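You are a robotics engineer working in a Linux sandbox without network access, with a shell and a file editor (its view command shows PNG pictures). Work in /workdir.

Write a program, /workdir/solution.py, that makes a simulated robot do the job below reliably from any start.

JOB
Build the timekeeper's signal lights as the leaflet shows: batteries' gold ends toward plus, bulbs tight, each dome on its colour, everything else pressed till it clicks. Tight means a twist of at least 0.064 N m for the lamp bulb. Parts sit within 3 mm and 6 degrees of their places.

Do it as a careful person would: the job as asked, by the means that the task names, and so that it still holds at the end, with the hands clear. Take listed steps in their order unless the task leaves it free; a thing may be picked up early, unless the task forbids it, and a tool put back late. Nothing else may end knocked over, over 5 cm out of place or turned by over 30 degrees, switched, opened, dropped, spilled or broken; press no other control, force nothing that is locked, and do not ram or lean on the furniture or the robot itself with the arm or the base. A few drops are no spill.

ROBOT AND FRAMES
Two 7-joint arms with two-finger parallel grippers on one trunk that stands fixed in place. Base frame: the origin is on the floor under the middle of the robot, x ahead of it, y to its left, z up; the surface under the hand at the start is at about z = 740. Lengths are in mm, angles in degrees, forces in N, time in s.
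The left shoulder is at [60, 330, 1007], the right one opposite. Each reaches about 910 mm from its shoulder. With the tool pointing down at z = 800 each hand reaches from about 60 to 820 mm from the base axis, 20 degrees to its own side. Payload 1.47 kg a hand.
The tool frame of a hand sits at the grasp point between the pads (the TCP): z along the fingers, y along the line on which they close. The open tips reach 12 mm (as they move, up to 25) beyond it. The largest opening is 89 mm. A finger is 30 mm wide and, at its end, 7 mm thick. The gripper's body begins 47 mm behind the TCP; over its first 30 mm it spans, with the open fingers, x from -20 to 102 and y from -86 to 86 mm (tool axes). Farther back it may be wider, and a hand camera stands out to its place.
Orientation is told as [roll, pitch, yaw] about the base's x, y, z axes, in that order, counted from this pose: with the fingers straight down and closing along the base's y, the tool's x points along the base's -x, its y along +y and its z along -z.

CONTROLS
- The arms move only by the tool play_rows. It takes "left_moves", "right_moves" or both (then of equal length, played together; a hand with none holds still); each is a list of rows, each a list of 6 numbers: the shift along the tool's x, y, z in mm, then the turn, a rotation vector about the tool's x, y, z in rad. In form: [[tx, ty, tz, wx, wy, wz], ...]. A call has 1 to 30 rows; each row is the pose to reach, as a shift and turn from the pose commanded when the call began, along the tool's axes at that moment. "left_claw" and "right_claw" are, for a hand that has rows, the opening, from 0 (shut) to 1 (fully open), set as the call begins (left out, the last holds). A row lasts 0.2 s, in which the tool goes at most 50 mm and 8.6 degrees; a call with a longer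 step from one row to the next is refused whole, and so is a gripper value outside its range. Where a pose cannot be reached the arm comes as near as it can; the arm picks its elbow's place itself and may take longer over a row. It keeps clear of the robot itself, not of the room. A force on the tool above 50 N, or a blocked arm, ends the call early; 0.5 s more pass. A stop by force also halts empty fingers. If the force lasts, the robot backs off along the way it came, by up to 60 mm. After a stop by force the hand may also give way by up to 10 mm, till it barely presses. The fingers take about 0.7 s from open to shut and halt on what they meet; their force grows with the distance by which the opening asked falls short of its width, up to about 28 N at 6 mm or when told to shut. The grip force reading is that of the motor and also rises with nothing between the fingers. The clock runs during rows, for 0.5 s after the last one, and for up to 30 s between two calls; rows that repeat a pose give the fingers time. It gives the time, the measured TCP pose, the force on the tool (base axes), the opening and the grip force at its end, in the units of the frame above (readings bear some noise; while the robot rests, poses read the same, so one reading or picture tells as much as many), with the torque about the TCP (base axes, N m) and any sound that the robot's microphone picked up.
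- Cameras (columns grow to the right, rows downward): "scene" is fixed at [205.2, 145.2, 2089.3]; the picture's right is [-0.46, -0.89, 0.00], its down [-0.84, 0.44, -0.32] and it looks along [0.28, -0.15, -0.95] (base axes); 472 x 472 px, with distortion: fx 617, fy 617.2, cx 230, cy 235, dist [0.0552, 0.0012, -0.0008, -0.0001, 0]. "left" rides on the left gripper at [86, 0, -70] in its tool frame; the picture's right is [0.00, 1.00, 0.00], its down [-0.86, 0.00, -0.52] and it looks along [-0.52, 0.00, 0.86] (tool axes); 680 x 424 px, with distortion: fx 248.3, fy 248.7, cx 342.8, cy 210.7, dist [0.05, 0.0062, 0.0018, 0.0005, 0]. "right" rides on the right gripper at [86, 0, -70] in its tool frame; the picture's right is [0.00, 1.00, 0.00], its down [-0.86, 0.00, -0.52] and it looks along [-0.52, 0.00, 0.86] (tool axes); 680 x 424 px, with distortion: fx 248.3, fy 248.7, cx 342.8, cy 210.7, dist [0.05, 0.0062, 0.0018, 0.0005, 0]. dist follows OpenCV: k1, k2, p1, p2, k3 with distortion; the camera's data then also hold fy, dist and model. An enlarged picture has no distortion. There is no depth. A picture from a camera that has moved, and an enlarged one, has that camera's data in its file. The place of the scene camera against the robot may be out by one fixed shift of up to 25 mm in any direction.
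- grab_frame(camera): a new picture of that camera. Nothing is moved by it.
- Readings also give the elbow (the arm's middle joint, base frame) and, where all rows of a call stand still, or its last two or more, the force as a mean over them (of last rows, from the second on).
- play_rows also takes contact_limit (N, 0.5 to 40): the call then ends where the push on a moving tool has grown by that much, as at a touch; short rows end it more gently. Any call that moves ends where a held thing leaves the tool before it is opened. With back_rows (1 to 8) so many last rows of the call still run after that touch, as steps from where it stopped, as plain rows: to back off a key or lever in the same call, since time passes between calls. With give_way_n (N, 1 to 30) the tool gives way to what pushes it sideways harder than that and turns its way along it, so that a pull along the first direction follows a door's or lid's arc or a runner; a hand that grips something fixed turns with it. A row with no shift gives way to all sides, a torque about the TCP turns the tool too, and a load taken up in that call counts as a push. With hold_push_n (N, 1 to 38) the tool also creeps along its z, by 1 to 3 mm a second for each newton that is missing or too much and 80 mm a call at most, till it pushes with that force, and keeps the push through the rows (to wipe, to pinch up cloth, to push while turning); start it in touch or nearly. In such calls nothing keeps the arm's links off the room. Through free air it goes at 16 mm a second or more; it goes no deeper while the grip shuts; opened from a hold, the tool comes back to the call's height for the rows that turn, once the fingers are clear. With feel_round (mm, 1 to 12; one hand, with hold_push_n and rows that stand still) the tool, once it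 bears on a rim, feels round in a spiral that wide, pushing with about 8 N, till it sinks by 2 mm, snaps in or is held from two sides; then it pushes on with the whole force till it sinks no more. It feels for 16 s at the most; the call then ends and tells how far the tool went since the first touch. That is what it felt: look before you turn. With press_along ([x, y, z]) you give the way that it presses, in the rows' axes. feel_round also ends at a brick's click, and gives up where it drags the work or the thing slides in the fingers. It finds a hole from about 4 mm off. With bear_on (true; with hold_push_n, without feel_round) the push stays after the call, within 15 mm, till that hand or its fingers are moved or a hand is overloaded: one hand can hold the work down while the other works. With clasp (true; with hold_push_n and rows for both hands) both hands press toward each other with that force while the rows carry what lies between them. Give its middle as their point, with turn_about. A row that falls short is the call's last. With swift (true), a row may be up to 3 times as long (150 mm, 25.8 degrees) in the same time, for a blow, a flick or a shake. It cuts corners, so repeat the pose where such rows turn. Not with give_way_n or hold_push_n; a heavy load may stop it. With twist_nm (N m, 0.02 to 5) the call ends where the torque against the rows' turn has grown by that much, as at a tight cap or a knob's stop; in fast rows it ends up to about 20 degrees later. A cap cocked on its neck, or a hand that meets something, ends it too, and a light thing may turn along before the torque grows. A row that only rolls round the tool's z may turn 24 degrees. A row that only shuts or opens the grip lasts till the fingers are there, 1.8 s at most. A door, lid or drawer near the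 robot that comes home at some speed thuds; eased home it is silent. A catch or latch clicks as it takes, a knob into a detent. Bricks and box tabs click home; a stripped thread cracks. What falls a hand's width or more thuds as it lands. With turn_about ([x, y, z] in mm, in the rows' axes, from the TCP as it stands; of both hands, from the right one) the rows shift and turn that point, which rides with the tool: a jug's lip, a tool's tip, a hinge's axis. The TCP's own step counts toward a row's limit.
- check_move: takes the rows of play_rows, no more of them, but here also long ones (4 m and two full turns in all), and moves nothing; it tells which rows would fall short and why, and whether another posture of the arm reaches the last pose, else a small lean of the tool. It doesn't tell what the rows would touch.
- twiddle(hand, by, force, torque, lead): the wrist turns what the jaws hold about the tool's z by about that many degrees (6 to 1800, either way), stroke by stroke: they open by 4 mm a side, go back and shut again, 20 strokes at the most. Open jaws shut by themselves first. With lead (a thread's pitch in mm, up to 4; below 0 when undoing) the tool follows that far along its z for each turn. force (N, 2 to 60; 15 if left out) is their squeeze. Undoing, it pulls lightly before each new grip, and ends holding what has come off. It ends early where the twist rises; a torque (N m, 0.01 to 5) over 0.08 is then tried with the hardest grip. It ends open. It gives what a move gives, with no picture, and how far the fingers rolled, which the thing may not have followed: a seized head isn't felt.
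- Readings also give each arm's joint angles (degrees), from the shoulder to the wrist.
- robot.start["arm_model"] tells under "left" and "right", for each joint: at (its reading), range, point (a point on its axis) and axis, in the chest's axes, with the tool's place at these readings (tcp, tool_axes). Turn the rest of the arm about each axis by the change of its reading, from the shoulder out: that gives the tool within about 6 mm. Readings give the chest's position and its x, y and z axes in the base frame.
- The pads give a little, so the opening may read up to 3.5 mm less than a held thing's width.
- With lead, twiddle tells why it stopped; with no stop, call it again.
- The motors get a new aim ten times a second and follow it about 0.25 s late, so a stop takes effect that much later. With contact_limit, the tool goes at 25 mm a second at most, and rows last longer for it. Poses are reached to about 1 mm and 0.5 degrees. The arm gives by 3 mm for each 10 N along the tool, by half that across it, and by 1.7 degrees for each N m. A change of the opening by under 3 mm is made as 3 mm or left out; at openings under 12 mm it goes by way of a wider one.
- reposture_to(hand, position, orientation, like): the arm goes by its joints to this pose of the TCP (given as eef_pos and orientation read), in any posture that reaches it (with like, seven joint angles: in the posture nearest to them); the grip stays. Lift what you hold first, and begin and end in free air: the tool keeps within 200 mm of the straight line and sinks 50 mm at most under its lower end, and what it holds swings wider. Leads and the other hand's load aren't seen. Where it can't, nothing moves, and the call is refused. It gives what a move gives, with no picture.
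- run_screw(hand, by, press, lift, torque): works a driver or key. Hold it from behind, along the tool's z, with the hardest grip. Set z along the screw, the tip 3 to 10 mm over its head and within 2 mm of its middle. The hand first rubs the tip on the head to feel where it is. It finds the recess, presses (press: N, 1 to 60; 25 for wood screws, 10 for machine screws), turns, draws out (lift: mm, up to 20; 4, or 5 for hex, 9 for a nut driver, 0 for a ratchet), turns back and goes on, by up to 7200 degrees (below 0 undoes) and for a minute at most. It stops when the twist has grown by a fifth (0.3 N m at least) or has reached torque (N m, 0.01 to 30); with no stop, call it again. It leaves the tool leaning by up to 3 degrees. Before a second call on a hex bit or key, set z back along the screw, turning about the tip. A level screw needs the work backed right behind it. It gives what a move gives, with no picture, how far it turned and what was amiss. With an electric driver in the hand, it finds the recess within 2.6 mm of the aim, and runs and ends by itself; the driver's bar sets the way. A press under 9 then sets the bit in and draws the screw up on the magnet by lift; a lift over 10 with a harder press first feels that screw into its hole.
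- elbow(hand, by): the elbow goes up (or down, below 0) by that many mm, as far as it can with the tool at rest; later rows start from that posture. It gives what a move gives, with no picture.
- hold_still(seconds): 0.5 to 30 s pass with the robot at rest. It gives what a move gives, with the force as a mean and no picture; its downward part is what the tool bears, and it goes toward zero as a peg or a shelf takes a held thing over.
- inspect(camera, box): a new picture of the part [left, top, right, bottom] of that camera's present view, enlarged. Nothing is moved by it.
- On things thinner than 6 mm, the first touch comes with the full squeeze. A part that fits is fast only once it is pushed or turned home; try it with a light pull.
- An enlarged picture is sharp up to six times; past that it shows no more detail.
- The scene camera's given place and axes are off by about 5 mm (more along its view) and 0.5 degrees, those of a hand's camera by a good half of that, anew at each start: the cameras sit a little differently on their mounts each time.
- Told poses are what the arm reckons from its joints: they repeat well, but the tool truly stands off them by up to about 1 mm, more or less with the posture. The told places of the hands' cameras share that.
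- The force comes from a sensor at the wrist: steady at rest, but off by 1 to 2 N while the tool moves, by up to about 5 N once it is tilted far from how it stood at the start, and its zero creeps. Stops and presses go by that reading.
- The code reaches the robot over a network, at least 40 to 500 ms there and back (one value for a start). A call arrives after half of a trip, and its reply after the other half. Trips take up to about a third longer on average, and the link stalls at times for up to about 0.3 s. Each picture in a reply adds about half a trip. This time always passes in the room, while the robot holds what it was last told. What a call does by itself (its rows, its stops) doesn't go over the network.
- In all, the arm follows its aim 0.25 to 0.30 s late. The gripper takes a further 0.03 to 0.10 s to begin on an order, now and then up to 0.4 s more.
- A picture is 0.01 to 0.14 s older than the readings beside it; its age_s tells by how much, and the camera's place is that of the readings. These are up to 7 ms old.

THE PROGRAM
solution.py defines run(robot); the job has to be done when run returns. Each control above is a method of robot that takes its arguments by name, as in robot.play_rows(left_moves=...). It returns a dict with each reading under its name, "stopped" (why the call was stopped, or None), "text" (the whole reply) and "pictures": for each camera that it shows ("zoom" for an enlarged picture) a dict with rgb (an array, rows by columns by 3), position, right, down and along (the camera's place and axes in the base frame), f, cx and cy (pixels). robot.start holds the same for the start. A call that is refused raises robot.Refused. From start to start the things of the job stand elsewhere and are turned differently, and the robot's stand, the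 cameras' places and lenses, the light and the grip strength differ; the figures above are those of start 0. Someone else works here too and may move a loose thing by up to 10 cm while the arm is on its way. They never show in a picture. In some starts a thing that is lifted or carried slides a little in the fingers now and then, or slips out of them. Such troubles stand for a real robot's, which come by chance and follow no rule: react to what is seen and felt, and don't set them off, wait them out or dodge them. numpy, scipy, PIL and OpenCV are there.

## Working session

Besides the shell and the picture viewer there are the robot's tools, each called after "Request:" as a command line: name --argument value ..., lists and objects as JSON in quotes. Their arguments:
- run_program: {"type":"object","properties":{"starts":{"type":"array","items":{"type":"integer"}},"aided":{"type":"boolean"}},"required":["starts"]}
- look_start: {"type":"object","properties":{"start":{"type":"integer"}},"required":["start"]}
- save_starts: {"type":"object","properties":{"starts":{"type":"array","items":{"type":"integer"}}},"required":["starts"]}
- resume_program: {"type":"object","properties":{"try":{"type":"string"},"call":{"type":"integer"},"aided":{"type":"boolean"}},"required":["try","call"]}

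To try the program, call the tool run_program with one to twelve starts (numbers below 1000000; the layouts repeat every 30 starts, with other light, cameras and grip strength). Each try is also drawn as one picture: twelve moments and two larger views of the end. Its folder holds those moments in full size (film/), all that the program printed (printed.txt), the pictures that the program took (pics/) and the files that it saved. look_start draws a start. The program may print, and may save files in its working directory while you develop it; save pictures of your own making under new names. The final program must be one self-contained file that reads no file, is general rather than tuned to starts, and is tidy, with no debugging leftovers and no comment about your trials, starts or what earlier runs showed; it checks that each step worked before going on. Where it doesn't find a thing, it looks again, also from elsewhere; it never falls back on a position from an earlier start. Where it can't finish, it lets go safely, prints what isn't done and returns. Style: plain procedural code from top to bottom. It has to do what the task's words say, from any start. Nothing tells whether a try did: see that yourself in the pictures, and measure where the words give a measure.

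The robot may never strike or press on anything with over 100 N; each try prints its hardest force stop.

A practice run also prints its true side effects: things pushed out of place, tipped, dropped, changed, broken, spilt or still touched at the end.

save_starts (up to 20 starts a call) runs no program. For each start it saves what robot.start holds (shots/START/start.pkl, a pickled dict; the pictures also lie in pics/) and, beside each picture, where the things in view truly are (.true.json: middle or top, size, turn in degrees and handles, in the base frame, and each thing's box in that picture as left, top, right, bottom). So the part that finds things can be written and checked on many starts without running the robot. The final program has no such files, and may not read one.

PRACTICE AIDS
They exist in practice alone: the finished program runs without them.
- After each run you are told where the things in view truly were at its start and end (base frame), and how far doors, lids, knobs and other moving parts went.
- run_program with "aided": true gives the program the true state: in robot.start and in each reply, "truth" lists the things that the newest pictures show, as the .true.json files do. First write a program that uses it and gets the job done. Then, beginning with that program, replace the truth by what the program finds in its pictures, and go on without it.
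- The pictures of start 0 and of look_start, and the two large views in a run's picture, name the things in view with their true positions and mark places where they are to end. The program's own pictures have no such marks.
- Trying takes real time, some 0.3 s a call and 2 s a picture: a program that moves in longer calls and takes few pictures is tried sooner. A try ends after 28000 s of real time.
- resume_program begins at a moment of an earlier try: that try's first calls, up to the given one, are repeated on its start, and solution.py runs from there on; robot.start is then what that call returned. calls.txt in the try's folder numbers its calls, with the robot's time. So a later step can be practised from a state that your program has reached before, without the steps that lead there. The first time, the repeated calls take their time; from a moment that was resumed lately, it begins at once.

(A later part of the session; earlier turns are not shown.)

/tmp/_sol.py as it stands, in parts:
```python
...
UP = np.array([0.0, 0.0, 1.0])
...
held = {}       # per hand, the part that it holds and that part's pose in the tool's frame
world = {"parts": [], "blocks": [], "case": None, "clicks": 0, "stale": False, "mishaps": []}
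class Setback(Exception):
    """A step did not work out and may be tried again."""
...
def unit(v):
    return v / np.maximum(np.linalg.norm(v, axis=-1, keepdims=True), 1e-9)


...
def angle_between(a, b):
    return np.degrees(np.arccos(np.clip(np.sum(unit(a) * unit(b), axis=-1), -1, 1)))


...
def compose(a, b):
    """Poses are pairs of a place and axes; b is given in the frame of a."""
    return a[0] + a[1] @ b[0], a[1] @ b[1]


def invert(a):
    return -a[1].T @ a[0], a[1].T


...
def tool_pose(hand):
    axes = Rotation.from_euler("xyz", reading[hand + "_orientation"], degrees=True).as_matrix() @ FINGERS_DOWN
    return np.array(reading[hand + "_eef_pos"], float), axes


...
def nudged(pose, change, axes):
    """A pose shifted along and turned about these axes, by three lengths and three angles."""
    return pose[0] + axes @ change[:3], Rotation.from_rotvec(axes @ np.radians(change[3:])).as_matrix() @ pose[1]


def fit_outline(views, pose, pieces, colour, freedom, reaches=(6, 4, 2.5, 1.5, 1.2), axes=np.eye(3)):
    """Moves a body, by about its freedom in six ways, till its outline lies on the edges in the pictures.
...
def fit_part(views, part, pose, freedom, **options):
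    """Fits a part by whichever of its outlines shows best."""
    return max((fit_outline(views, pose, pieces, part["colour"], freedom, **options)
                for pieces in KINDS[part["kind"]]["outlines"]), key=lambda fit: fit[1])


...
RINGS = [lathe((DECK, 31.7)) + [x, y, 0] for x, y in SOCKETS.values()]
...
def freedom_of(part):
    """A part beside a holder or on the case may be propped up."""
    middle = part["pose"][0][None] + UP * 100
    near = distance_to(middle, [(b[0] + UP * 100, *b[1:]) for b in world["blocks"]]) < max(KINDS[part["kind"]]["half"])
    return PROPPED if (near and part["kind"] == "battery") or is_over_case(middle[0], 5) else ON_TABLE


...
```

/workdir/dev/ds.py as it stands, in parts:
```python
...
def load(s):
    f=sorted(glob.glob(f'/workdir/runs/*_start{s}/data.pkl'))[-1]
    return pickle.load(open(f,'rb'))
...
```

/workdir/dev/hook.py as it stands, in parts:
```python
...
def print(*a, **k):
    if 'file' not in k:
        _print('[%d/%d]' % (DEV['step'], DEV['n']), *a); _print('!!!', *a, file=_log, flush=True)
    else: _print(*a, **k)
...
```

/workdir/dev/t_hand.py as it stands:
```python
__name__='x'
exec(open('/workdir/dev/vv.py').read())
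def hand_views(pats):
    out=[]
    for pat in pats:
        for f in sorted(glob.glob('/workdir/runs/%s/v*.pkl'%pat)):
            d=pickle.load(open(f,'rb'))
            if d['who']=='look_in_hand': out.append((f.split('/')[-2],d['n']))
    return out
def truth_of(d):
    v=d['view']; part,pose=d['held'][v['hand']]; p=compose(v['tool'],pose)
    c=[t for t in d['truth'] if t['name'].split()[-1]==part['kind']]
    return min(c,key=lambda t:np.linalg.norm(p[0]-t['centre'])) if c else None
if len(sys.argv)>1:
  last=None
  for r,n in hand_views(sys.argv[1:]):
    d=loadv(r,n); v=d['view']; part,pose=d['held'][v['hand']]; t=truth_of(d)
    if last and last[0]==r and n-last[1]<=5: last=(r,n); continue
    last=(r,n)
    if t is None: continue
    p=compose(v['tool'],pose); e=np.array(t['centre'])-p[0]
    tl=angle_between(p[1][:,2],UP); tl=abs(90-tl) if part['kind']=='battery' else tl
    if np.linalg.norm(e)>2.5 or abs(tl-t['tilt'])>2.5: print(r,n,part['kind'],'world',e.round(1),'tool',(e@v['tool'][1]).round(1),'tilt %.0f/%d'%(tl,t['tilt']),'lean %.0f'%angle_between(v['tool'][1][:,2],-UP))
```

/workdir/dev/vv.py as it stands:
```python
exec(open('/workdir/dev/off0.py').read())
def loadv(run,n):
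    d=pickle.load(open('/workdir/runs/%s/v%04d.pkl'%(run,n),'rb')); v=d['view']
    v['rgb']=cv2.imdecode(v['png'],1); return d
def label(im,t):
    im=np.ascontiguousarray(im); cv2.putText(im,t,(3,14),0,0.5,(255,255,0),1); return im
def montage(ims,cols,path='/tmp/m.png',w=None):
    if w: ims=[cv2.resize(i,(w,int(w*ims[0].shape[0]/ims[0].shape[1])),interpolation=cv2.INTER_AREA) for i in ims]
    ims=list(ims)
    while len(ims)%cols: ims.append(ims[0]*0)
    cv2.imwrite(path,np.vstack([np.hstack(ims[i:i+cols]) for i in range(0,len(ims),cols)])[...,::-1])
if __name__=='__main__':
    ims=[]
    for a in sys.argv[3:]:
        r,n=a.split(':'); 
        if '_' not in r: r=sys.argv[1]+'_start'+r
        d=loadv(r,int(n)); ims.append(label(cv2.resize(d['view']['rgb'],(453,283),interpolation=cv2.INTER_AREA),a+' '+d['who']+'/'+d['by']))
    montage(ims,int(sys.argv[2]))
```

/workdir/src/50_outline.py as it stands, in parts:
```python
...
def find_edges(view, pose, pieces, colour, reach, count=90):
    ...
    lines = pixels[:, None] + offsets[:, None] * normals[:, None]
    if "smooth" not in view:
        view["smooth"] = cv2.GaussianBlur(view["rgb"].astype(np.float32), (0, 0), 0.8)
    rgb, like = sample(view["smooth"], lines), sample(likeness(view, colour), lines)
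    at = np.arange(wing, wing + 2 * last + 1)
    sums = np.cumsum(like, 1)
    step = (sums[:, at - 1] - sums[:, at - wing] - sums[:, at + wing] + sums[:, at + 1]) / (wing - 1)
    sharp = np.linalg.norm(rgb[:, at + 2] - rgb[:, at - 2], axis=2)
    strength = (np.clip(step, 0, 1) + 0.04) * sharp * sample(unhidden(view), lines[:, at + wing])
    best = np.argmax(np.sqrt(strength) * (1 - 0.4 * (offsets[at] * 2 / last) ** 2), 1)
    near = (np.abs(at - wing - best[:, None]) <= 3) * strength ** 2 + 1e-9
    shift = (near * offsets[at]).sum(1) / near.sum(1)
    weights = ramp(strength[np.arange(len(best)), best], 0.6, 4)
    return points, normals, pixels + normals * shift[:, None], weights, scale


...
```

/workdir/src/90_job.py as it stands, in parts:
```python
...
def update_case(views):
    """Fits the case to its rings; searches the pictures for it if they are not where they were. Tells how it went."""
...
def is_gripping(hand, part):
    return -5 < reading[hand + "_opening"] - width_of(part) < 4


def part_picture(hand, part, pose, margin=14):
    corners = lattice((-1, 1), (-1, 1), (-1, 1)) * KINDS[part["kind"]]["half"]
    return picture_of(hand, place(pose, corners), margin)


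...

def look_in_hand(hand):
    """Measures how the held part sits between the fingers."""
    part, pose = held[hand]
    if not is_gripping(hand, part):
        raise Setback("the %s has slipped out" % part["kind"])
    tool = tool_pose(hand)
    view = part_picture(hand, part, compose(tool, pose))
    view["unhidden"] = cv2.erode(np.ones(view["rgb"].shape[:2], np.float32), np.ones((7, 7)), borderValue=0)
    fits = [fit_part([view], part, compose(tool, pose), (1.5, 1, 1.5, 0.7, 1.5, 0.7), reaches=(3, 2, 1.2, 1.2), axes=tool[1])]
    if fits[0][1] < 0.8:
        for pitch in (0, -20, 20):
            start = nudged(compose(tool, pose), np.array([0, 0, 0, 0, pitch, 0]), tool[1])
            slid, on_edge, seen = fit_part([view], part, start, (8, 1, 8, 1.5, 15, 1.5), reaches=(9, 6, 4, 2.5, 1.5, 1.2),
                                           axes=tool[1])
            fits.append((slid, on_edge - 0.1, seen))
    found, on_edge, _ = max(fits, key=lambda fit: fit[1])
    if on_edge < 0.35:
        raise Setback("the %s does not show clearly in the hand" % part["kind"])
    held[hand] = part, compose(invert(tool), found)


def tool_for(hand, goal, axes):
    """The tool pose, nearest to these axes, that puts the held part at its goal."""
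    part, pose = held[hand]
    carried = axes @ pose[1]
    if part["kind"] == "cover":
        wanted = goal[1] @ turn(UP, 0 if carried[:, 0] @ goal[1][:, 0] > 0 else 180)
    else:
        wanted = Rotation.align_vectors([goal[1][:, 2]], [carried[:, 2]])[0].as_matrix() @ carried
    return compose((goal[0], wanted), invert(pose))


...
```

View /tmp/m.png

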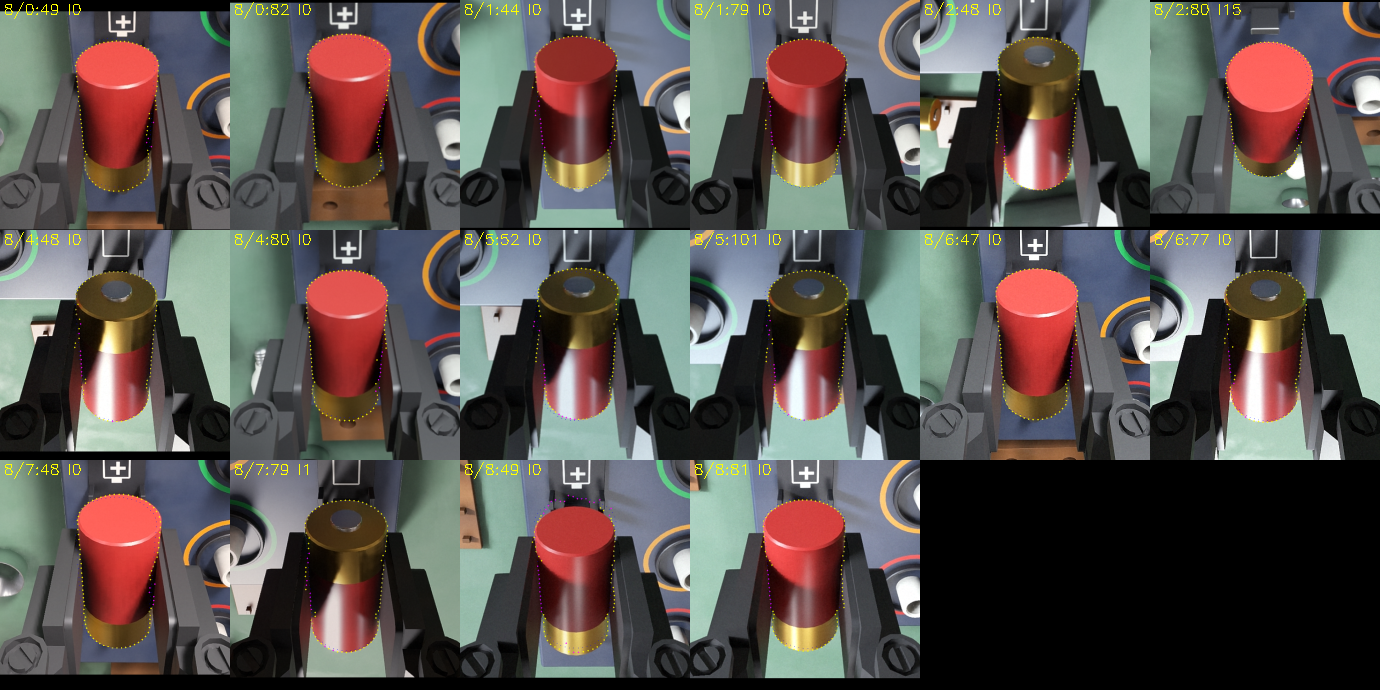

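```bash
cd /workdir; python3 - <<'E'
import re
s=open('src/90_job.py').read()
a=s.index('def look_in_hand(hand):'); b=s.index('def tool_for(')
new='''def fit_in_hand(view, part, pose):
    """A held part's pose and score, trying places farther down and other pitches in case it has slid."""
    view["unhidden"] = cv2.erode(np.ones(view["rgb"].shape[:2], np.float32), np.ones((7, 7)), borderValue=0)
    axes, pose = view["tool"][1], compose(view["tool"], pose)
    down = unit(-axes[2] * [1, 0, 1] + [0, 0, 0.3])
    best = -1, None
    for drop, pitch in ((0, 0), (4, 0), (8, 0), (13, 0), (-4, 0), (0, -10), (0, 10), (0, -22), (0, 22), (6, -12), (6, 12)):
        doubt = (0.04 + 0.004 * abs(drop)) * (drop != 0) + (0.08 + 0.003 * abs(pitch)) * (pitch != 0)
        freedom = (2, 1, 2, 0.7, 4, 0.7) if pitch else (1.2, 1, 1.2, 0.7, 1, 0.7)
        start = nudged(pose, np.r_[down * drop, 0, pitch, 0], axes)
        found, on_edge, _ = fit_part([view], part, start, freedom, reaches=(3.5, 2.5, 1.5, 1.2), axes=axes)
        best = max(best, (on_edge - doubt, found), key=lambda fit: fit[0])
    return best[1], best[0]


def look_in_hand(hand):
    """Measures how the held part sits between the fingers."""
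    part, pose = held[hand]
    if not is_gripping(hand, part):
        raise Setback("the %s has slipped out" % part["kind"])
    view = part_picture(hand, part, compose(tool_pose(hand), pose))
    found, score = fit_in_hand(view, part, pose)
    if score < 0.3:
        raise Setback("the %s does not show clearly in the hand" % part["kind"])
    held[hand] = part, compose(invert(view["tool"]), found)


'''
open('src/90_job.py','w').write(s[:a]+new+s[b:])
E
export OMP_NUM_THREADS=1 OPENBLAS_NUM_THREADS=1; time python3 dev/b_hand.py new
```

```text
battery   none  n 19 lat med 0.9 >2.5: 1 >4: 0 | dz>3: 0 | tilt>4: 0 >7: 0 | score min 0.72 p10 0.75 med 0.80
battery   shift n 19 lat med 1.5 >2.5: 4 >4: 0 | dz>3: 0 | tilt>4: 0 >7: 0 | score min 0.67 p10 0.71 med 0.77
battery   pitch n 19 lat med 0.8 >2.5: 2 >4: 0 | dz>3: 0 | tilt>4: 1 >7: 1 | score min 0.61 p10 0.64 med 0.69
cover     none  n  9 lat med 1.0 >2.5: 0 >4: 0 | dz>3: 0 | tilt>4: 0 >7: 0 | score min 0.75 p10 0.76 med 0.79
cover     shift n  9 lat med 1.0 >2.5: 0 >4: 0 | dz>3: 0 | tilt>4: 0 >7: 0 | score min 0.69 p10 0.70 med 0.74
cover     pitch n  9 lat med 1.2 >2.5: 0 >4: 0 | dz>3: 0 | tilt>4: 0 >7: 0 | score min 0.64 p10 0.64 med 0.70
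cap       none  n  9 lat med 1.2 >2.5: 0 >4: 0 | dz>3: 0 | tilt>4: 0 >7: 0 | score min 0.43 p10 0.49 med 0.71
cap       shift n  9 lat med 1.2 >2.5: 0 >4: 0 | dz>3: 1 | tilt>4: 0 >7: 0 | score min 0.41 p10 0.47 med 0.65
cap       pitch n  9 lat med 2.0 >2.5: 3 >4: 1 | dz>3: 1 | tilt>4: 6 >7: 5 | score min 0.39 p10 0.42 med 0.64
reflector none  n 27 lat med 1.0 >2.5: 0 >4: 0 | dz>3: 0 | tilt>4: 0 >7: 0 | score min 0.50 p10 0.58 med 0.66
reflector shift n 27 lat med 1.4 >2.5: 1 >4: 0 | dz>3: 0 | tilt>4: 0 >7: 0 | score min 0.46 p10 0.54 med 0.61
reflector pitch n 27 lat med 1.4 >2.5: 3 >4: 2 | dz>3: 1 | tilt>4: 1 >7: 1 | score min 0.42 p10 0.49 med 0.54
bulb      none  n 38 lat med 0.9 >2.5: 1 >4: 0 | dz>3: 2 | tilt>4: 2 >7: 1 | score min 0.20 p10 0.51 med 0.61
bulb      shift n 38 lat med 0.9 >2.5: 1 >4: 1 | dz>3: 2 | tilt>4: 1 >7: 1 | score min 0.17 p10 0.46 med 0.56
bulb      pitch n 38 lat med 5.9 >2.5:29 >4:27 | dz>3: 8 | tilt>4:30 >7:29 | score min 0.22 p10 0.48 med 0.58
dome      none  n 25 lat med 1.0 >2.5: 0 >4: 0 | dz>3: 0 | tilt>4: 0 >7: 0 | score min 0.47 p10 0.56 med 0.66
dome      shift n 25 lat med 1.0 >2.5: 0 >4: 0 | dz>3: 0 | tilt>4: 0 >7: 0 | score min 0.41 p10 0.51 med 0.61
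dome      pitch n 25 lat med 1.1 >2.5: 5 >4: 3 | dz>3: 0 | tilt>4: 5 >7: 3 | score min 0.37 p10 0.46 med 0.55
('016_start3', 373, 'dome') real [ 1.57 -4.54  0.41  0.51]
('018_start2', 249, 'bulb') none [ 2.74 -2.17  6.14  0.6 ]
('018_start4', 113, 'cover') real [ 0.56 -5.05  0.54  0.72]
('018_start5', 101, 'battery') real [1.17 0.15 0.37 0.79]
('018_start5', 478, 'bulb') none [ 2.31 -0.54  7.12  0.61]
real	0m15.576s
user	0m28.219s
sys	0m1.684s
```

```bash
cd /workdir; sed -i 's/strength = (np.clip(step, 0, 1) + 0.04) \* sharp/strength = (np.clip(step, 0, 1) + view.get("any edge", 0.04)) * sharp/' src/50_outline.py
sed -i 's/^    axes, pose = view\["tool"\]\[1\], compose(view\["tool"\], pose)/    view["any edge"] = float(__import__("os").environ.get("AE", 0.15))\n&/' src/90_job.py
export OMP_NUM_THREADS=1 OPENBLAS_NUM_THREADS=1; for ae in 0.12 0.3; do echo AE $ae; AE=$ae python3 dev/b_hand.py new; done
```

```text
AE 0.12
battery   none  n 19 lat med 0.9 >2.5: 1 >4: 0 | dz>3: 0 | tilt>4: 0 >7: 0 | score min 0.82 p10 0.83 med 0.89
battery   shift n 19 lat med 1.4 >2.5: 3 >4: 0 | dz>3: 0 | tilt>4: 0 >7: 0 | score min 0.77 p10 0.82 med 0.86
battery   pitch n 19 lat med 0.7 >2.5: 3 >4: 0 | dz>3: 0 | tilt>4: 0 >7: 0 | score min 0.70 p10 0.72 med 0.78
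cover     none  n  9 lat med 1.0 >2.5: 0 >4: 0 | dz>3: 0 | tilt>4: 0 >7: 0 | score min 0.80 p10 0.81 med 0.85
cover     shift n  9 lat med 1.3 >2.5: 0 >4: 0 | dz>3: 0 | tilt>4: 0 >7: 0 | score min 0.74 p10 0.75 med 0.80
cover     pitch n  9 lat med 1.2 >2.5: 0 >4: 0 | dz>3: 0 | tilt>4: 0 >7: 0 | score min 0.69 p10 0.71 med 0.75
cap       none  n  9 lat med 1.1 >2.5: 0 >4: 0 | dz>3: 0 | tilt>4: 0 >7: 0 | score min 0.82 p10 0.84 med 0.89
cap       shift n  9 lat med 1.2 >2.5: 0 >4: 0 | dz>3: 0 | tilt>4: 0 >7: 0 | score min 0.76 p10 0.76 med 0.84
cap       pitch n  9 lat med 1.2 >2.5: 1 >4: 0 | dz>3: 1 | tilt>4: 6 >7: 3 | score min 0.72 p10 0.74 med 0.79
reflector none  n 27 lat med 1.5 >2.5: 2 >4: 0 | dz>3: 0 | tilt>4: 0 >7: 0 | score min 0.64 p10 0.71 med 0.77
reflector shift n 27 lat med 1.4 >2.5: 1 >4: 0 | dz>3: 1 | tilt>4: 0 >7: 0 | score min 0.59 p10 0.68 med 0.73
reflector pitch n 27 lat med 1.3 >2.5: 2 >4: 2 | dz>3: 1 | tilt>4: 0 >7: 0 | score min 0.56 p10 0.59 med 0.67
bulb      none  n 38 lat med 0.9 >2.5: 0 >4: 0 | dz>3: 1 | tilt>4: 2 >7: 1 | score min 0.63 p10 0.73 med 0.83
bulb      shift n 38 lat med 0.9 >2.5: 1 >4: 1 | dz>3: 1 | tilt>4: 1 >7: 1 | score min 0.55 p10 0.69 med 0.77
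bulb      pitch n 38 lat med 5.9 >2.5:28 >4:25 | dz>3: 4 | tilt>4:28 >7:26 | score min 0.61 p10 0.70 med 0.78
dome      none  n 25 lat med 1.0 >2.5: 0 >4: 0 | dz>3: 0 | tilt>4: 0 >7: 0 | score min 0.61 p10 0.69 med 0.76
dome      shift n 25 lat med 0.9 >2.5: 0 >4: 0 | dz>3: 0 | tilt>4: 0 >7: 0 | score min 0.54 p10 0.63 med 0.70
dome      pitch n 25 lat med 1.2 >2.5: 2 >4: 2 | dz>3: 0 | tilt>4: 2 >7: 2 | score min 0.52 p10 0.58 med 0.64
('016_start3', 373, 'dome') real [ 5.   -3.81  7.06  0.62]
('018_start2', 249, 'bulb') none [ 2.46 -2.21  5.81  0.77]
('018_start4', 113, 'cover') real [ 0.66 -5.16  0.63  0.76]
('018_start5', 101, 'battery') real [1.18 0.13 0.43 0.91]
('018_start5', 478, 'bulb') none [ 2.34 -0.55  7.23  0.78]
AE 0.3
battery   none  n 19 lat med 0.9 >2.5: 1 >4: 0 | dz>3: 0 | tilt>4: 0 >7: 0 | score min 0.89 p10 0.91 med 0.94
battery   shift n 19 lat med 1.4 >2.5: 2 >4: 0 | dz>3: 0 | tilt>4: 0 >7: 0 | score min 0.86 p10 0.90 med 0.92
battery   pitch n 19 lat med 0.8 >2.5: 3 >4: 0 | dz>3: 0 | tilt>4: 0 >7: 0 | score min 0.77 p10 0.81 med 0.82
cover     none  n  9 lat med 1.3 >2.5: 0 >4: 0 | dz>3: 0 | tilt>4: 0 >7: 0 | score min 0.83 p10 0.84 med 0.86
cover     shift n  9 lat med 1.3 >2.5: 0 >4: 0 | dz>3: 0 | tilt>4: 0 >7: 0 | score min 0.77 p10 0.78 med 0.81
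cover     pitch n  9 lat med 1.6 >2.5: 1 >4: 0 | dz>3: 0 | tilt>4: 0 >7: 0 | score min 0.73 p10 0.74 med 0.77
cap       none  n  9 lat med 1.1 >2.5: 0 >4: 0 | dz>3: 0 | tilt>4: 0 >7: 0 | score min 0.87 p10 0.90 med 0.92
cap       shift n  9 lat med 1.3 >2.5: 0 >4: 0 | dz>3: 0 | tilt>4: 0 >7: 0 | score min 0.81 p10 0.84 med 0.88
cap       pitch n  9 lat med 1.2 >2.5: 0 >4: 0 | dz>3: 0 | tilt>4: 7 >7: 4 | score min 0.77 p10 0.78 med 0.83
reflector none  n 27 lat med 1.4 >2.5: 1 >4: 0 | dz>3: 1 | tilt>4: 1 >7: 1 | score min 0.67 p10 0.72 med 0.82
reflector shift n 27 lat med 1.4 >2.5: 1 >4: 0 | dz>3: 1 | tilt>4: 0 >7: 0 | score min 0.60 p10 0.71 med 0.77
reflector pitch n 27 lat med 1.6 >2.5: 5 >4: 3 | dz>3: 5 | tilt>4: 4 >7: 4 | score min 0.59 p10 0.63 med 0.72
bulb      none  n 38 lat med 0.9 >2.5: 0 >4: 0 | dz>3: 2 | tilt>4: 1 >7: 1 | score min 0.77 p10 0.80 med 0.89
bulb      shift n 38 lat med 0.9 >2.5: 1 >4: 1 | dz>3: 1 | tilt>4: 1 >7: 1 | score min 0.61 p10 0.75 med 0.83
bulb      pitch n 38 lat med 5.7 >2.5:27 >4:24 | dz>3: 6 | tilt>4:28 >7:26 | score min 0.72 p10 0.77 med 0.83
dome      none  n 25 lat med 1.0 >2.5: 0 >4: 0 | dz>3: 0 | tilt>4: 0 >7: 0 | score min 0.68 p10 0.76 med 0.82
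dome      shift n 25 lat med 0.9 >2.5: 0 >4: 0 | dz>3: 0 | tilt>4: 0 >7: 0 | score min 0.64 p10 0.69 med 0.75
dome      pitch n 25 lat med 1.2 >2.5: 1 >4: 1 | dz>3: 0 | tilt>4: 1 >7: 1 | score min 0.60 p10 0.66 med 0.70
('016_start3', 201, 'reflector') none [ 1.23 -1.91 20.41  0.67]
('016_start3', 373, 'dome') real [ 1.84 -4.39  0.42  0.66]
('018_start4', 113, 'cover') real [ 0.52 -6.51  0.51  0.76]
('018_start5', 101, 'battery') real [1.22 0.15 0.45 0.97]
('018_start5', 478, 'bulb') none [ 2.37 -0.54  7.24  0.83]
```

```bash
cd /workdir; python3 - <<'E'
s=open('src/90_job.py').read()
s=s.replace('''view["any edge"] = float(__import__("os").environ.get("AE", 0.15))''','''view["any edge"] = 0.12''')
s=s.replace("(0.08 + 0.003 * abs(pitch)) * (pitch != 0)","(0.12 + 0.002 * abs(pitch)) * (pitch != 0)")
open('src/90_job.py','w').write(s)
E
cat > dev/t_rings.py <<'E'
__name__='x'
exec(open('/workdir/dev/vv.py').read())
rows=[]
for f in sorted(glob.glob('/workdir/runs/018_*/v*.pkl')):
    d=pickle.load(open(f,'rb'))
    if d['who']!='look_at_case': continue
    r=f.split('/')[-2]; d=loadv(r,d['n']); v=d['view']
    world['parts']=d['parts']; world['case']=d['case']; held.clear(); held.update(d['held'])
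    before=world['case']
    ok=update_case([v])
    pose,e,seen=fit_outline([v],world['case'],RINGS,'ring',(5,5,.5,.001,.001,.7),(1.2,))
    t=[t for t in d['truth'] if t['name']=='signal case']
    err=(world['case'][0]-t[0]['centre'])[:2] if t else np.zeros(2)
    kind=held[v['hand']][0]['kind'] if held else d['by']
    rows.append((r[-1],d['n'],d['by'],kind,angle_between(v['pose'][1][:,2],-UP),angle_between(v['tool'][1][:,2],-UP),ok,e,seen,np.linalg.norm(err)))
print(len(rows), 'err pct',np.percentile([r[-1] for r in rows],[50,90,99]))
for r in rows:
    if not r[6] or r[8]<0.3 or r[7]<0.7 or r[9]>2.5: print('%s:%d %s %s sight %.0f lean %.0f ok %s edge %.2f seen %.2f err %.1f'%r)
E
python3 dev/t_rings.py
```

```text
305 err pct [1.16 1.9  2.79]
0:128 line_up cover sight 46 lean 15 ok True edge 0.91 seen 0.28 err 1.5
0:193 line_up reflector sight 31 lean 0 ok True edge 1.00 seen 0.29 err 2.3
0:216 line_up reflector sight 32 lean 1 ok True edge 0.92 seen 0.58 err 2.6
0:261 line_up bulb sight 29 lean 60 ok True edge 0.88 seen 0.16 err 1.4
0:264 line_up bulb sight 29 lean 60 ok True edge 1.00 seen 0.16 err 1.3
0:302 line_up bulb sight 29 lean 60 ok True edge 0.96 seen 0.26 err 1.4
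0:305 line_up bulb sight 29 lean 60 ok True edge 1.00 seen 0.25 err 1.7
0:341 line_up bulb sight 47 lean 15 ok True edge 0.96 seen 0.22 err 2.0
0:344 line_up bulb sight 47 lean 15 ok True edge 1.00 seen 0.12 err 1.3
0:402 line_up dome sight 29 lean 60 ok True edge 0.97 seen 0.22 err 1.2
0:405 line_up dome sight 29 lean 60 ok True edge 1.00 seen 0.23 err 0.6
1:252 line_up bulb sight 29 lean 60 ok True edge 0.92 seen 0.13 err 1.1
1:255 line_up bulb sight 29 lean 60 ok False edge 0.00 seen 0.00 err 1.1
1:295 line_up bulb sight 29 lean 60 ok True edge 0.83 seen 0.13 err 0.4
1:298 line_up bulb sight 28 lean 59 ok False edge 0.75 seen 0.09 err 0.4
1:339 line_up bulb sight 29 lean 60 ok False edge 0.00 seen 0.00 err 0.9
1:382 line_up bulb sight 29 lean 60 ok True edge 1.00 seen 0.16 err 0.9
1:385 line_up bulb sight 29 lean 60 ok True edge 1.00 seen 0.16 err 0.8
1:423 line_up bulb sight 29 lean 60 ok True edge 0.96 seen 0.29 err 1.0
1:470 line_up bulb sight 91 lean 60 ok True edge 0.68 seen 0.88 err 1.5
1:510 line_up dome sight 76 lean 45 ok False edge 0.00 seen 0.00 err 0.8
1:621 line_up dome sight 29 lean 60 ok True edge 0.97 seen 0.12 err 0.6
1:624 line_up dome sight 29 lean 60 ok True edge 0.95 seen 0.13 err 0.4
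2:176 line_up reflector sight 32 lean 1 ok True edge 0.96 seen 0.29 err 1.6
2:386 line_up dome sight 91 lean 60 ok True edge 1.00 seen 0.19 err 1.1
2:458 line_up dome sight 29 lean 60 ok True edge 0.99 seen 0.15 err 0.9
2:461 line_up dome sight 29 lean 60 ok True edge 0.92 seen 0.14 err 0.8
2:471 shows_in_seat shows_in_seat sight 31 lean 0 ok True edge 0.99 seen 0.20 err 1.3
4:253 line_up bulb sight 29 lean 60 ok False edge 1.00 seen 0.09 err 0.7
5:300 line_up bulb sight 29 lean 60 ok False edge 0.00 seen 0.00 err 0.7
6:181 line_up cap sight 49 lean 18 ok True edge 0.63 seen 0.86 err 0.9
6:286 line_up cap sight 41 lean 10 ok True edge 1.00 seen 0.26 err 1.5
6:292 line_up cap sight 42 lean 10 ok True edge 1.00 seen 0.29 err 1.7
6:295 line_up cap sight 42 lean 11 ok True edge 1.00 seen 0.24 err 1.9
6:332 line_up cap sight 33 lean 2 ok True edge 1.00 seen 0.28 err 1.4
6:397 line_up cap sight 41 lean 10 ok True edge 0.88 seen 0.28 err 1.2
6:403 line_up cap sight 42 lean 10 ok True edge 0.80 seen 0.28 err 1.3
6:406 line_up cap sight 49 lean 18 ok True edge 0.69 seen 0.30 err 1.2
8:201 line_up reflector sight 31 lean 0 ok True edge 0.95 seen 1.00 err 2.9
8:204 line_up reflector sight 29 lean 3 ok True edge 0.96 seen 0.78 err 2.7
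8:210 shows_in_seat shows_in_seat sight 29 lean 2 ok True edge 1.00 seen 0.80 err 2.8
8:226 line_up reflector sight 31 lean 0 ok True edge 1.00 seen 0.79 err 2.5
8:229 line_up reflector sight 32 lean 1 ok True edge 0.96 seen 0.68 err 2.8
8:234 shows_in_seat shows_in_seat sight 31 lean 0 ok True edge 1.00 seen 0.70 err 2.6
8:252 line_up bulb sight 29 lean 60 ok True edge 0.92 seen 0.14 err 1.0
8:255 line_up bulb sight 29 lean 60 ok False edge 0.88 seen 0.09 err 1.0
8:298 line_up bulb sight 46 lean 15 ok True edge 1.00 seen 0.76 err 3.4
8:301 line_up bulb sight 49 lean 18 ok True edge 1.00 seen 0.64 err 3.3
8:341 line_up bulb sight 29 lean 60 ok True edge 1.00 seen 0.28 err 0.1
8:344 line_up bulb sight 29 lean 60 ok True edge 1.00 seen 0.24 err 0.3
8:421 line_up bulb sight 91 lean 60 ok False edge 0.00 seen 0.00 err 0.2
```

```bash
cd /workdir; cat > dev/b_take.py <<'E'
__name__='x'
exec(open('/workdir/dev/vv.py').read())
rows=[]
for run in sorted(glob.glob('/workdir/runs/018_*')):
  top=None; r=run.split('/')[-1]
  for f in sorted(glob.glob(run+'/v*.pkl')):
    d=pickle.load(open(f,'rb'))
    if d['who']=='locate': top=d['n']
    if d['who']!='take': continue
    d=loadv(r,d['n']); v=d['view']; tv=loadv(r,top)['view']; part=d['part']
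    world['case']=d['case']; world['blocks']=pickle.load(open(run+'/state%d.pkl'%d['step'],'rb'))['world']['blocks']
    c=[t for t in d['truth'] if t['name'].split()[-1]==part['kind']]
    if not c: continue
    t=min(c,key=lambda t:np.linalg.norm(part['pose'][0]-t['centre']))
    if t['tilt']>150: continue
    fr=np.minimum(freedom_of(part),(3,3,4,6,6,3))
    old=fit_part([tv,v],part,part['pose'],fr,reaches=(3,2,1.5))[0]
    so=fit_part([v],part,old,(1,1,1,.3,.3,1),reaches=(2,1.2))[1]
    j=fit_part([tv,v],part,part['pose'],fr,reaches=(6,4,2.5))[0]
    new,sn,seen=fit_part([v],part,j,(2,2,.3,.3,.3,2),reaches=(4,2.5,1.5,1.2))
    E=lambda p:np.linalg.norm((p[0]-t['centre'])[:2])
    rows.append((r[-1],d['n'],part['kind'],angle_between(v['pose'][1][:,2],-UP),E(part['pose']),E(old),so,E(new),sn,seen))
ok=np.array([r[3:] for r in rows if r[4]<10])
print(len(ok),np.percentile(ok,[0,5,50,90,100],axis=0))
for r in rows:
    if r[4]>2.5 or r[5]>2.2 or r[7]>2.2 or r[8]<0.6 or r[6]<0.5: print('%s:%d %s sight %.0f top %.1f old %.1f (%.2f) new %.1f (%.2f) seen %.2f'%r)
E
python3 dev/b_take.py
```

```text
108 [[ 1.58  0.04  0.16  0.15  0.12  0.62  1.  ]
 [16.4   0.29  0.29  0.59  0.24  0.72  1.  ]
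 [31.24  1.08  0.98  0.95  0.94  0.95  1.  ]
 [47.25  1.71  1.75  1.    1.98  1.    1.  ]
 [62.47  2.68  2.66  1.    2.64  1.    1.  ]]
0:109 cover sight 32 top 74.7 old 74.5 (0.00) new 74.5 (0.00) seen 1.00
0:205 reflector sight 31 top 1.7 old 2.0 (1.00) new 2.2 (0.99) seen 1.00
1:37 battery sight 31 top 1.9 old 2.1 (0.99) new 2.2 (0.99) seen 1.00
1:451 bulb sight 47 top 1.3 old 1.3 (0.29) new 1.2 (0.84) seen 1.00
1:612 dome sight 61 top 0.6 old 0.7 (0.81) new 2.6 (0.81) seen 1.00
5:39 battery sight 31 top 50.1 old 50.1 (0.01) new 49.5 (0.01) seen 1.00
7:389 dome sight 14 top 88.1 old 88.1 (0.00) new 88.1 (0.00) seen 1.00
8:41 battery sight 31 top 2.5 old 2.5 (0.58) new 1.4 (0.98) seen 1.00
8:136 cap sight 31 top 1.5 old 1.5 (0.78) new 2.4 (0.72) seen 1.00
8:392 bulb sight 30 top 1.4 old 1.4 (0.16) new 2.5 (1.00) seen 1.00
8:402 bulb sight 47 top 1.8 old 1.8 (0.15) new 1.9 (0.81) seen 1.00
8:457 bulb sight 15 top 2.7 old 2.7 (0.85) new 1.9 (0.86) seen 1.00
8:477 bulb sight 47 top 2.3 old 2.3 (0.55) new 1.7 (0.63) seen 1.00
```

```bash
cd /workdir; cat dev/x_bulb.py; cat runs/017_start3/printed.txt | cut -c1-200 | head -70; grep -h -A3 "twid" runs/018_start{0,1,2}/log.txt | cut -c1-260 | grep -E "twid|twist " | head -30
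```

```text
def run(robot):
    begin(robot)
    get_bearings()
    # leaflet look
    b=world['blocks'][-1]
    try:
        travel('right',(np.array([620.,b[0][1],980.]),tilted(0,75)))
        for i,box in enumerate([(120,0,560,274)]):
            v=picture_of('right',place((b[0],b[1]),lattice([-90],(-210,210),(-160,160))),5); cv2.imwrite('leaf.png',v['rgb'][...,::-1])
            v=picture_of('right',place((b[0],b[1]),lattice([-90],(-70,210),(-60,60))),5); cv2.imwrite('leaf2.png',v['rgb'][...,::-1])
    except Setback as e: print(e)
    carry_out(*STEPS[5])
    carry_out(*STEPS[8])
    hand=link['working']
    part=[p for p in world['parts'] if p['seat']==STEPS[8][2]][0]
    p,R=raised(part['pose'],24)[0],aim[hand][1]
    j7=reading[hand+'_joint angles'][6]
    print('j7',j7)
    move(hand,raised((p,R),30),step=10)
    travel(hand,raised((p,R@turn(UP,j7-60 if False else 0)),50))
    move(hand,(p,aim[hand][1]),step=4,contact_limit=6)
    play(hand,[aim[hand]]*4,0)
    r=call('hold_still',seconds=1); print('zero',reading[hand+'_ft_torque'],reading[hand+'_ft_force'],reading[hand+'_finger_force'])
    out=[]
    for k in range(30):
        play(hand,[(aim[hand][0],aim[hand][1]@turn(UP,3))]*3)
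        out.append((3*k+3,reading[hand+'_ft_torque'][2]))
    print(out)
[0/31] a pose is out of reach
[8/91] j7 103.3
[8/99] zero [-0.06, 0.0, -0.01] [1.7, 0.6, 0.7] 28.1
[8/129] [(3, 0.12), (6, 0.1), (9, 0.11), (12, 0.54), (15, 0.51), (18, 0.47), (21, 0.43), (24, 0.38), (27, 0.3), (30, 0.35), (33, 0.47), (36, 0.5), (39, 0.5), (42, 0.43), (45, 0.41), (48, 0.38), (51, 0
  #278 506s <module>/screw_tight twid r [617.6  29.4 829.3] F[ 0.2  0.  -0.1] op 41.1  ['fingers rolled: 659.0', 'strokes: 6', 'stopped: the twist at the wrist rose to the torque asked for'] J41,47,-13,70,11,63,109
  #279 507s screw_tight/resisting_twist play r [617.6  29.4 829.3] F[0.3 0.  0.1] op 27.5   J41,47,-13,70,11,63,109
  #280 509s screw_tight/resisting_twist play r [617.6  29.4 829.3] F[ 0.4 -0.2  0. ] op 27.5   J42,48,-14,70,11,63,111
  #281 511s screw_tight/resisting_twist play r [617.6  29.4 829.3] F[ 0.2 -0.3 -0.2] op 42.2   J42,48,-14,70,11,63,111
  #282 522s <module>/screw_tight twid r [617.7  29.3 829.4] F[ 0.2 -0.1 -0.2] op 41.1  ['fingers rolled: 1.0', 'strokes: 2', 'stopped: the twist at the wrist rose to the torque asked for'] J42,48,-14,70,11,63,113
  #283 524s screw_tight/resisting_twist play r [617.7  29.3 829.5] F[0.1 0.1 0. ] op 27.5   J42,48,-14,70,11,63,113
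  #284 526s screw_tight/resisting_twist play r [617.7  29.3 829.4] F[ 0.  -0.1 -0.4] op 27.5   J42,48,-15,70,12,64,116
  #285 527s screw_tight/resisting_twist play r [617.7  29.3 829.4] F[-0.1 -0.3 -0.2] op 42.2   J42,48,-15,70,12,64,116
  #318 625s <module>/screw_tight twid r [616.3 -52.6 828.5] F[ 0.  -0.2 -0.4] op 41.1  ['fingers rolled: 669.0', 'strokes: 6', 'stopped: the twist at the wrist rose to the torque asked for'] J37,38,-14,86,10,56,103
  #319 627s screw_tight/resisting_twist play r [616.3 -52.6 828.6] F[-0.1 -0.2  0.1] op 27.5   J37,38,-14,86,10,56,103
  #320 628s screw_tight/resisting_twist play r [616.3 -52.6 828.6] F[ 0.2 -0.6 -0.1] op 27.5   J37,38,-14,86,10,56,105
  #321 630s screw_tight/resisting_twist play r [616.3 -52.6 828.6] F[-0.1 -0.2 -0.1] op 42.2   J37,38,-14,86,10,56,105
  #360 767s <module>/screw_tight twid r [ 610.6 -135.8  827.7] F[-0.3 -0.1 -0.2] op 41.1  ['fingers rolled: 702.0', 'strokes: 7', 'stopped: the twist at the wrist rose to the torque asked for'] J18,30,1,98,-1,50,23
  #361 769s screw_tight/resisting_twist play r [ 610.6 -135.8  827.8] F[-0.3 -0.1  0.2] op 27.5   J18,30,1,98,-1,50,24
  #362 770s screw_tight/resisting_twist play r [ 610.6 -135.7  827.8] F[ 0.1  0.  -0.3] op 27.5   J19,30,0,98,-1,50,26
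  #363 772s screw_tight/resisting_twist play r [ 610.6 -135.7  827.8] F[-0.1  0.  -0.3] op 42.2   J19,30,0,98,-1,50,26
  #399 735s <module>/screw_tight twid r [672.8 -76.8 828.8] F[-0.2  0.3 -0.1] op 41.2  ['fingers rolled: 700.0', 'strokes: 6', 'stopped: the twist at the wrist rose to the torque asked for'] J18,47,5,70,-4,62,21
  #400 736s screw_tight/resisting_twist play r [672.8 -76.8 828.9] F[-0.3  0.2  0. ] op 27.5   J18,47,5,70,-4,62,21
  #401 738s screw_tight/resisting_twist play r [672.8 -76.8 828.9] F[-0.2  0.1  0.2] op 27.5   J18,47,5,70,-4,62,23
  #402 740s screw_tight/resisting_twist play r [672.8 -76.8 828.9] F[-0.3  0.2 -0.1] op 42.5   J18,47,5,70,-4,62,23
  #436 843s <module>/screw_tight twid r [590.9 -70.9 827.3] F[-0.1  0.3 -0.2] op 41.2  ['fingers rolled: 681.0', 'strokes: 6', 'stopped: the twist at the wrist rose to the torque asked for'] J37,32,-13,96,9,52,103
  #437 845s screw_tight/resisting_twist play r [590.8 -70.9 827.3] F[-0.1  0.3  0. ] op 27.5   J37,32,-13,96,9,52,103
  #438 846s screw_tight/resisting_twist play r [590.9 -70.9 827.3] F[-0.2  0.   0.1] op 27.5   J37,32,-13,96,10,52,105
  #439 848s screw_tight/resisting_twist play r [590.9 -70.9 827.3] F[-0.2  0.2 -0.2] op 42.0   J37,32,-14,96,10,52,106
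  #484 976s <module>/screw_tight twid l [508.8 -66.2 827.8] F[0.5 1.  0.3] op 41.2  ['fingers rolled: 694.0', 'strokes: 7', 'stopped: the twist at the wrist rose to the torque asked for'] J34,33,7,93,-4,53,-12
  #485 978s screw_tight/resisting_twist play l [508.8 -66.2 827.9] F[0.3 1.1 0.3] op 27.5   J34,33,7,93,-4,53,-12
  #486 979s screw_tight/resisting_twist play l [508.8 -66.2 827.9] F[0.4 0.9 0.4] op 27.5   J34,33,8,93,-5,53,-14
  #487 981s screw_tight/resisting_twist play l [508.8 -66.2 827.9] F[0.2 1.  0.4] op 42.5   J34,33,8,93,-5,53,-14
  #488 992s <module>/screw_tight twid l [508.8 -66.2 828. ] F[0.4 0.9 0.2] op 41.2  ['fingers rolled: 2.0', 'strokes: 2', 'stopped: the twist at the wrist rose to the torque asked for'] J33,33,9,93,-5,53,-17
  #489 994s screw_tight/resisting_twist play l [508.8 -66.2 828. ] F[0.5 0.8 0.4] op 27.5   J33,33,9,93,-5,53,-17
```

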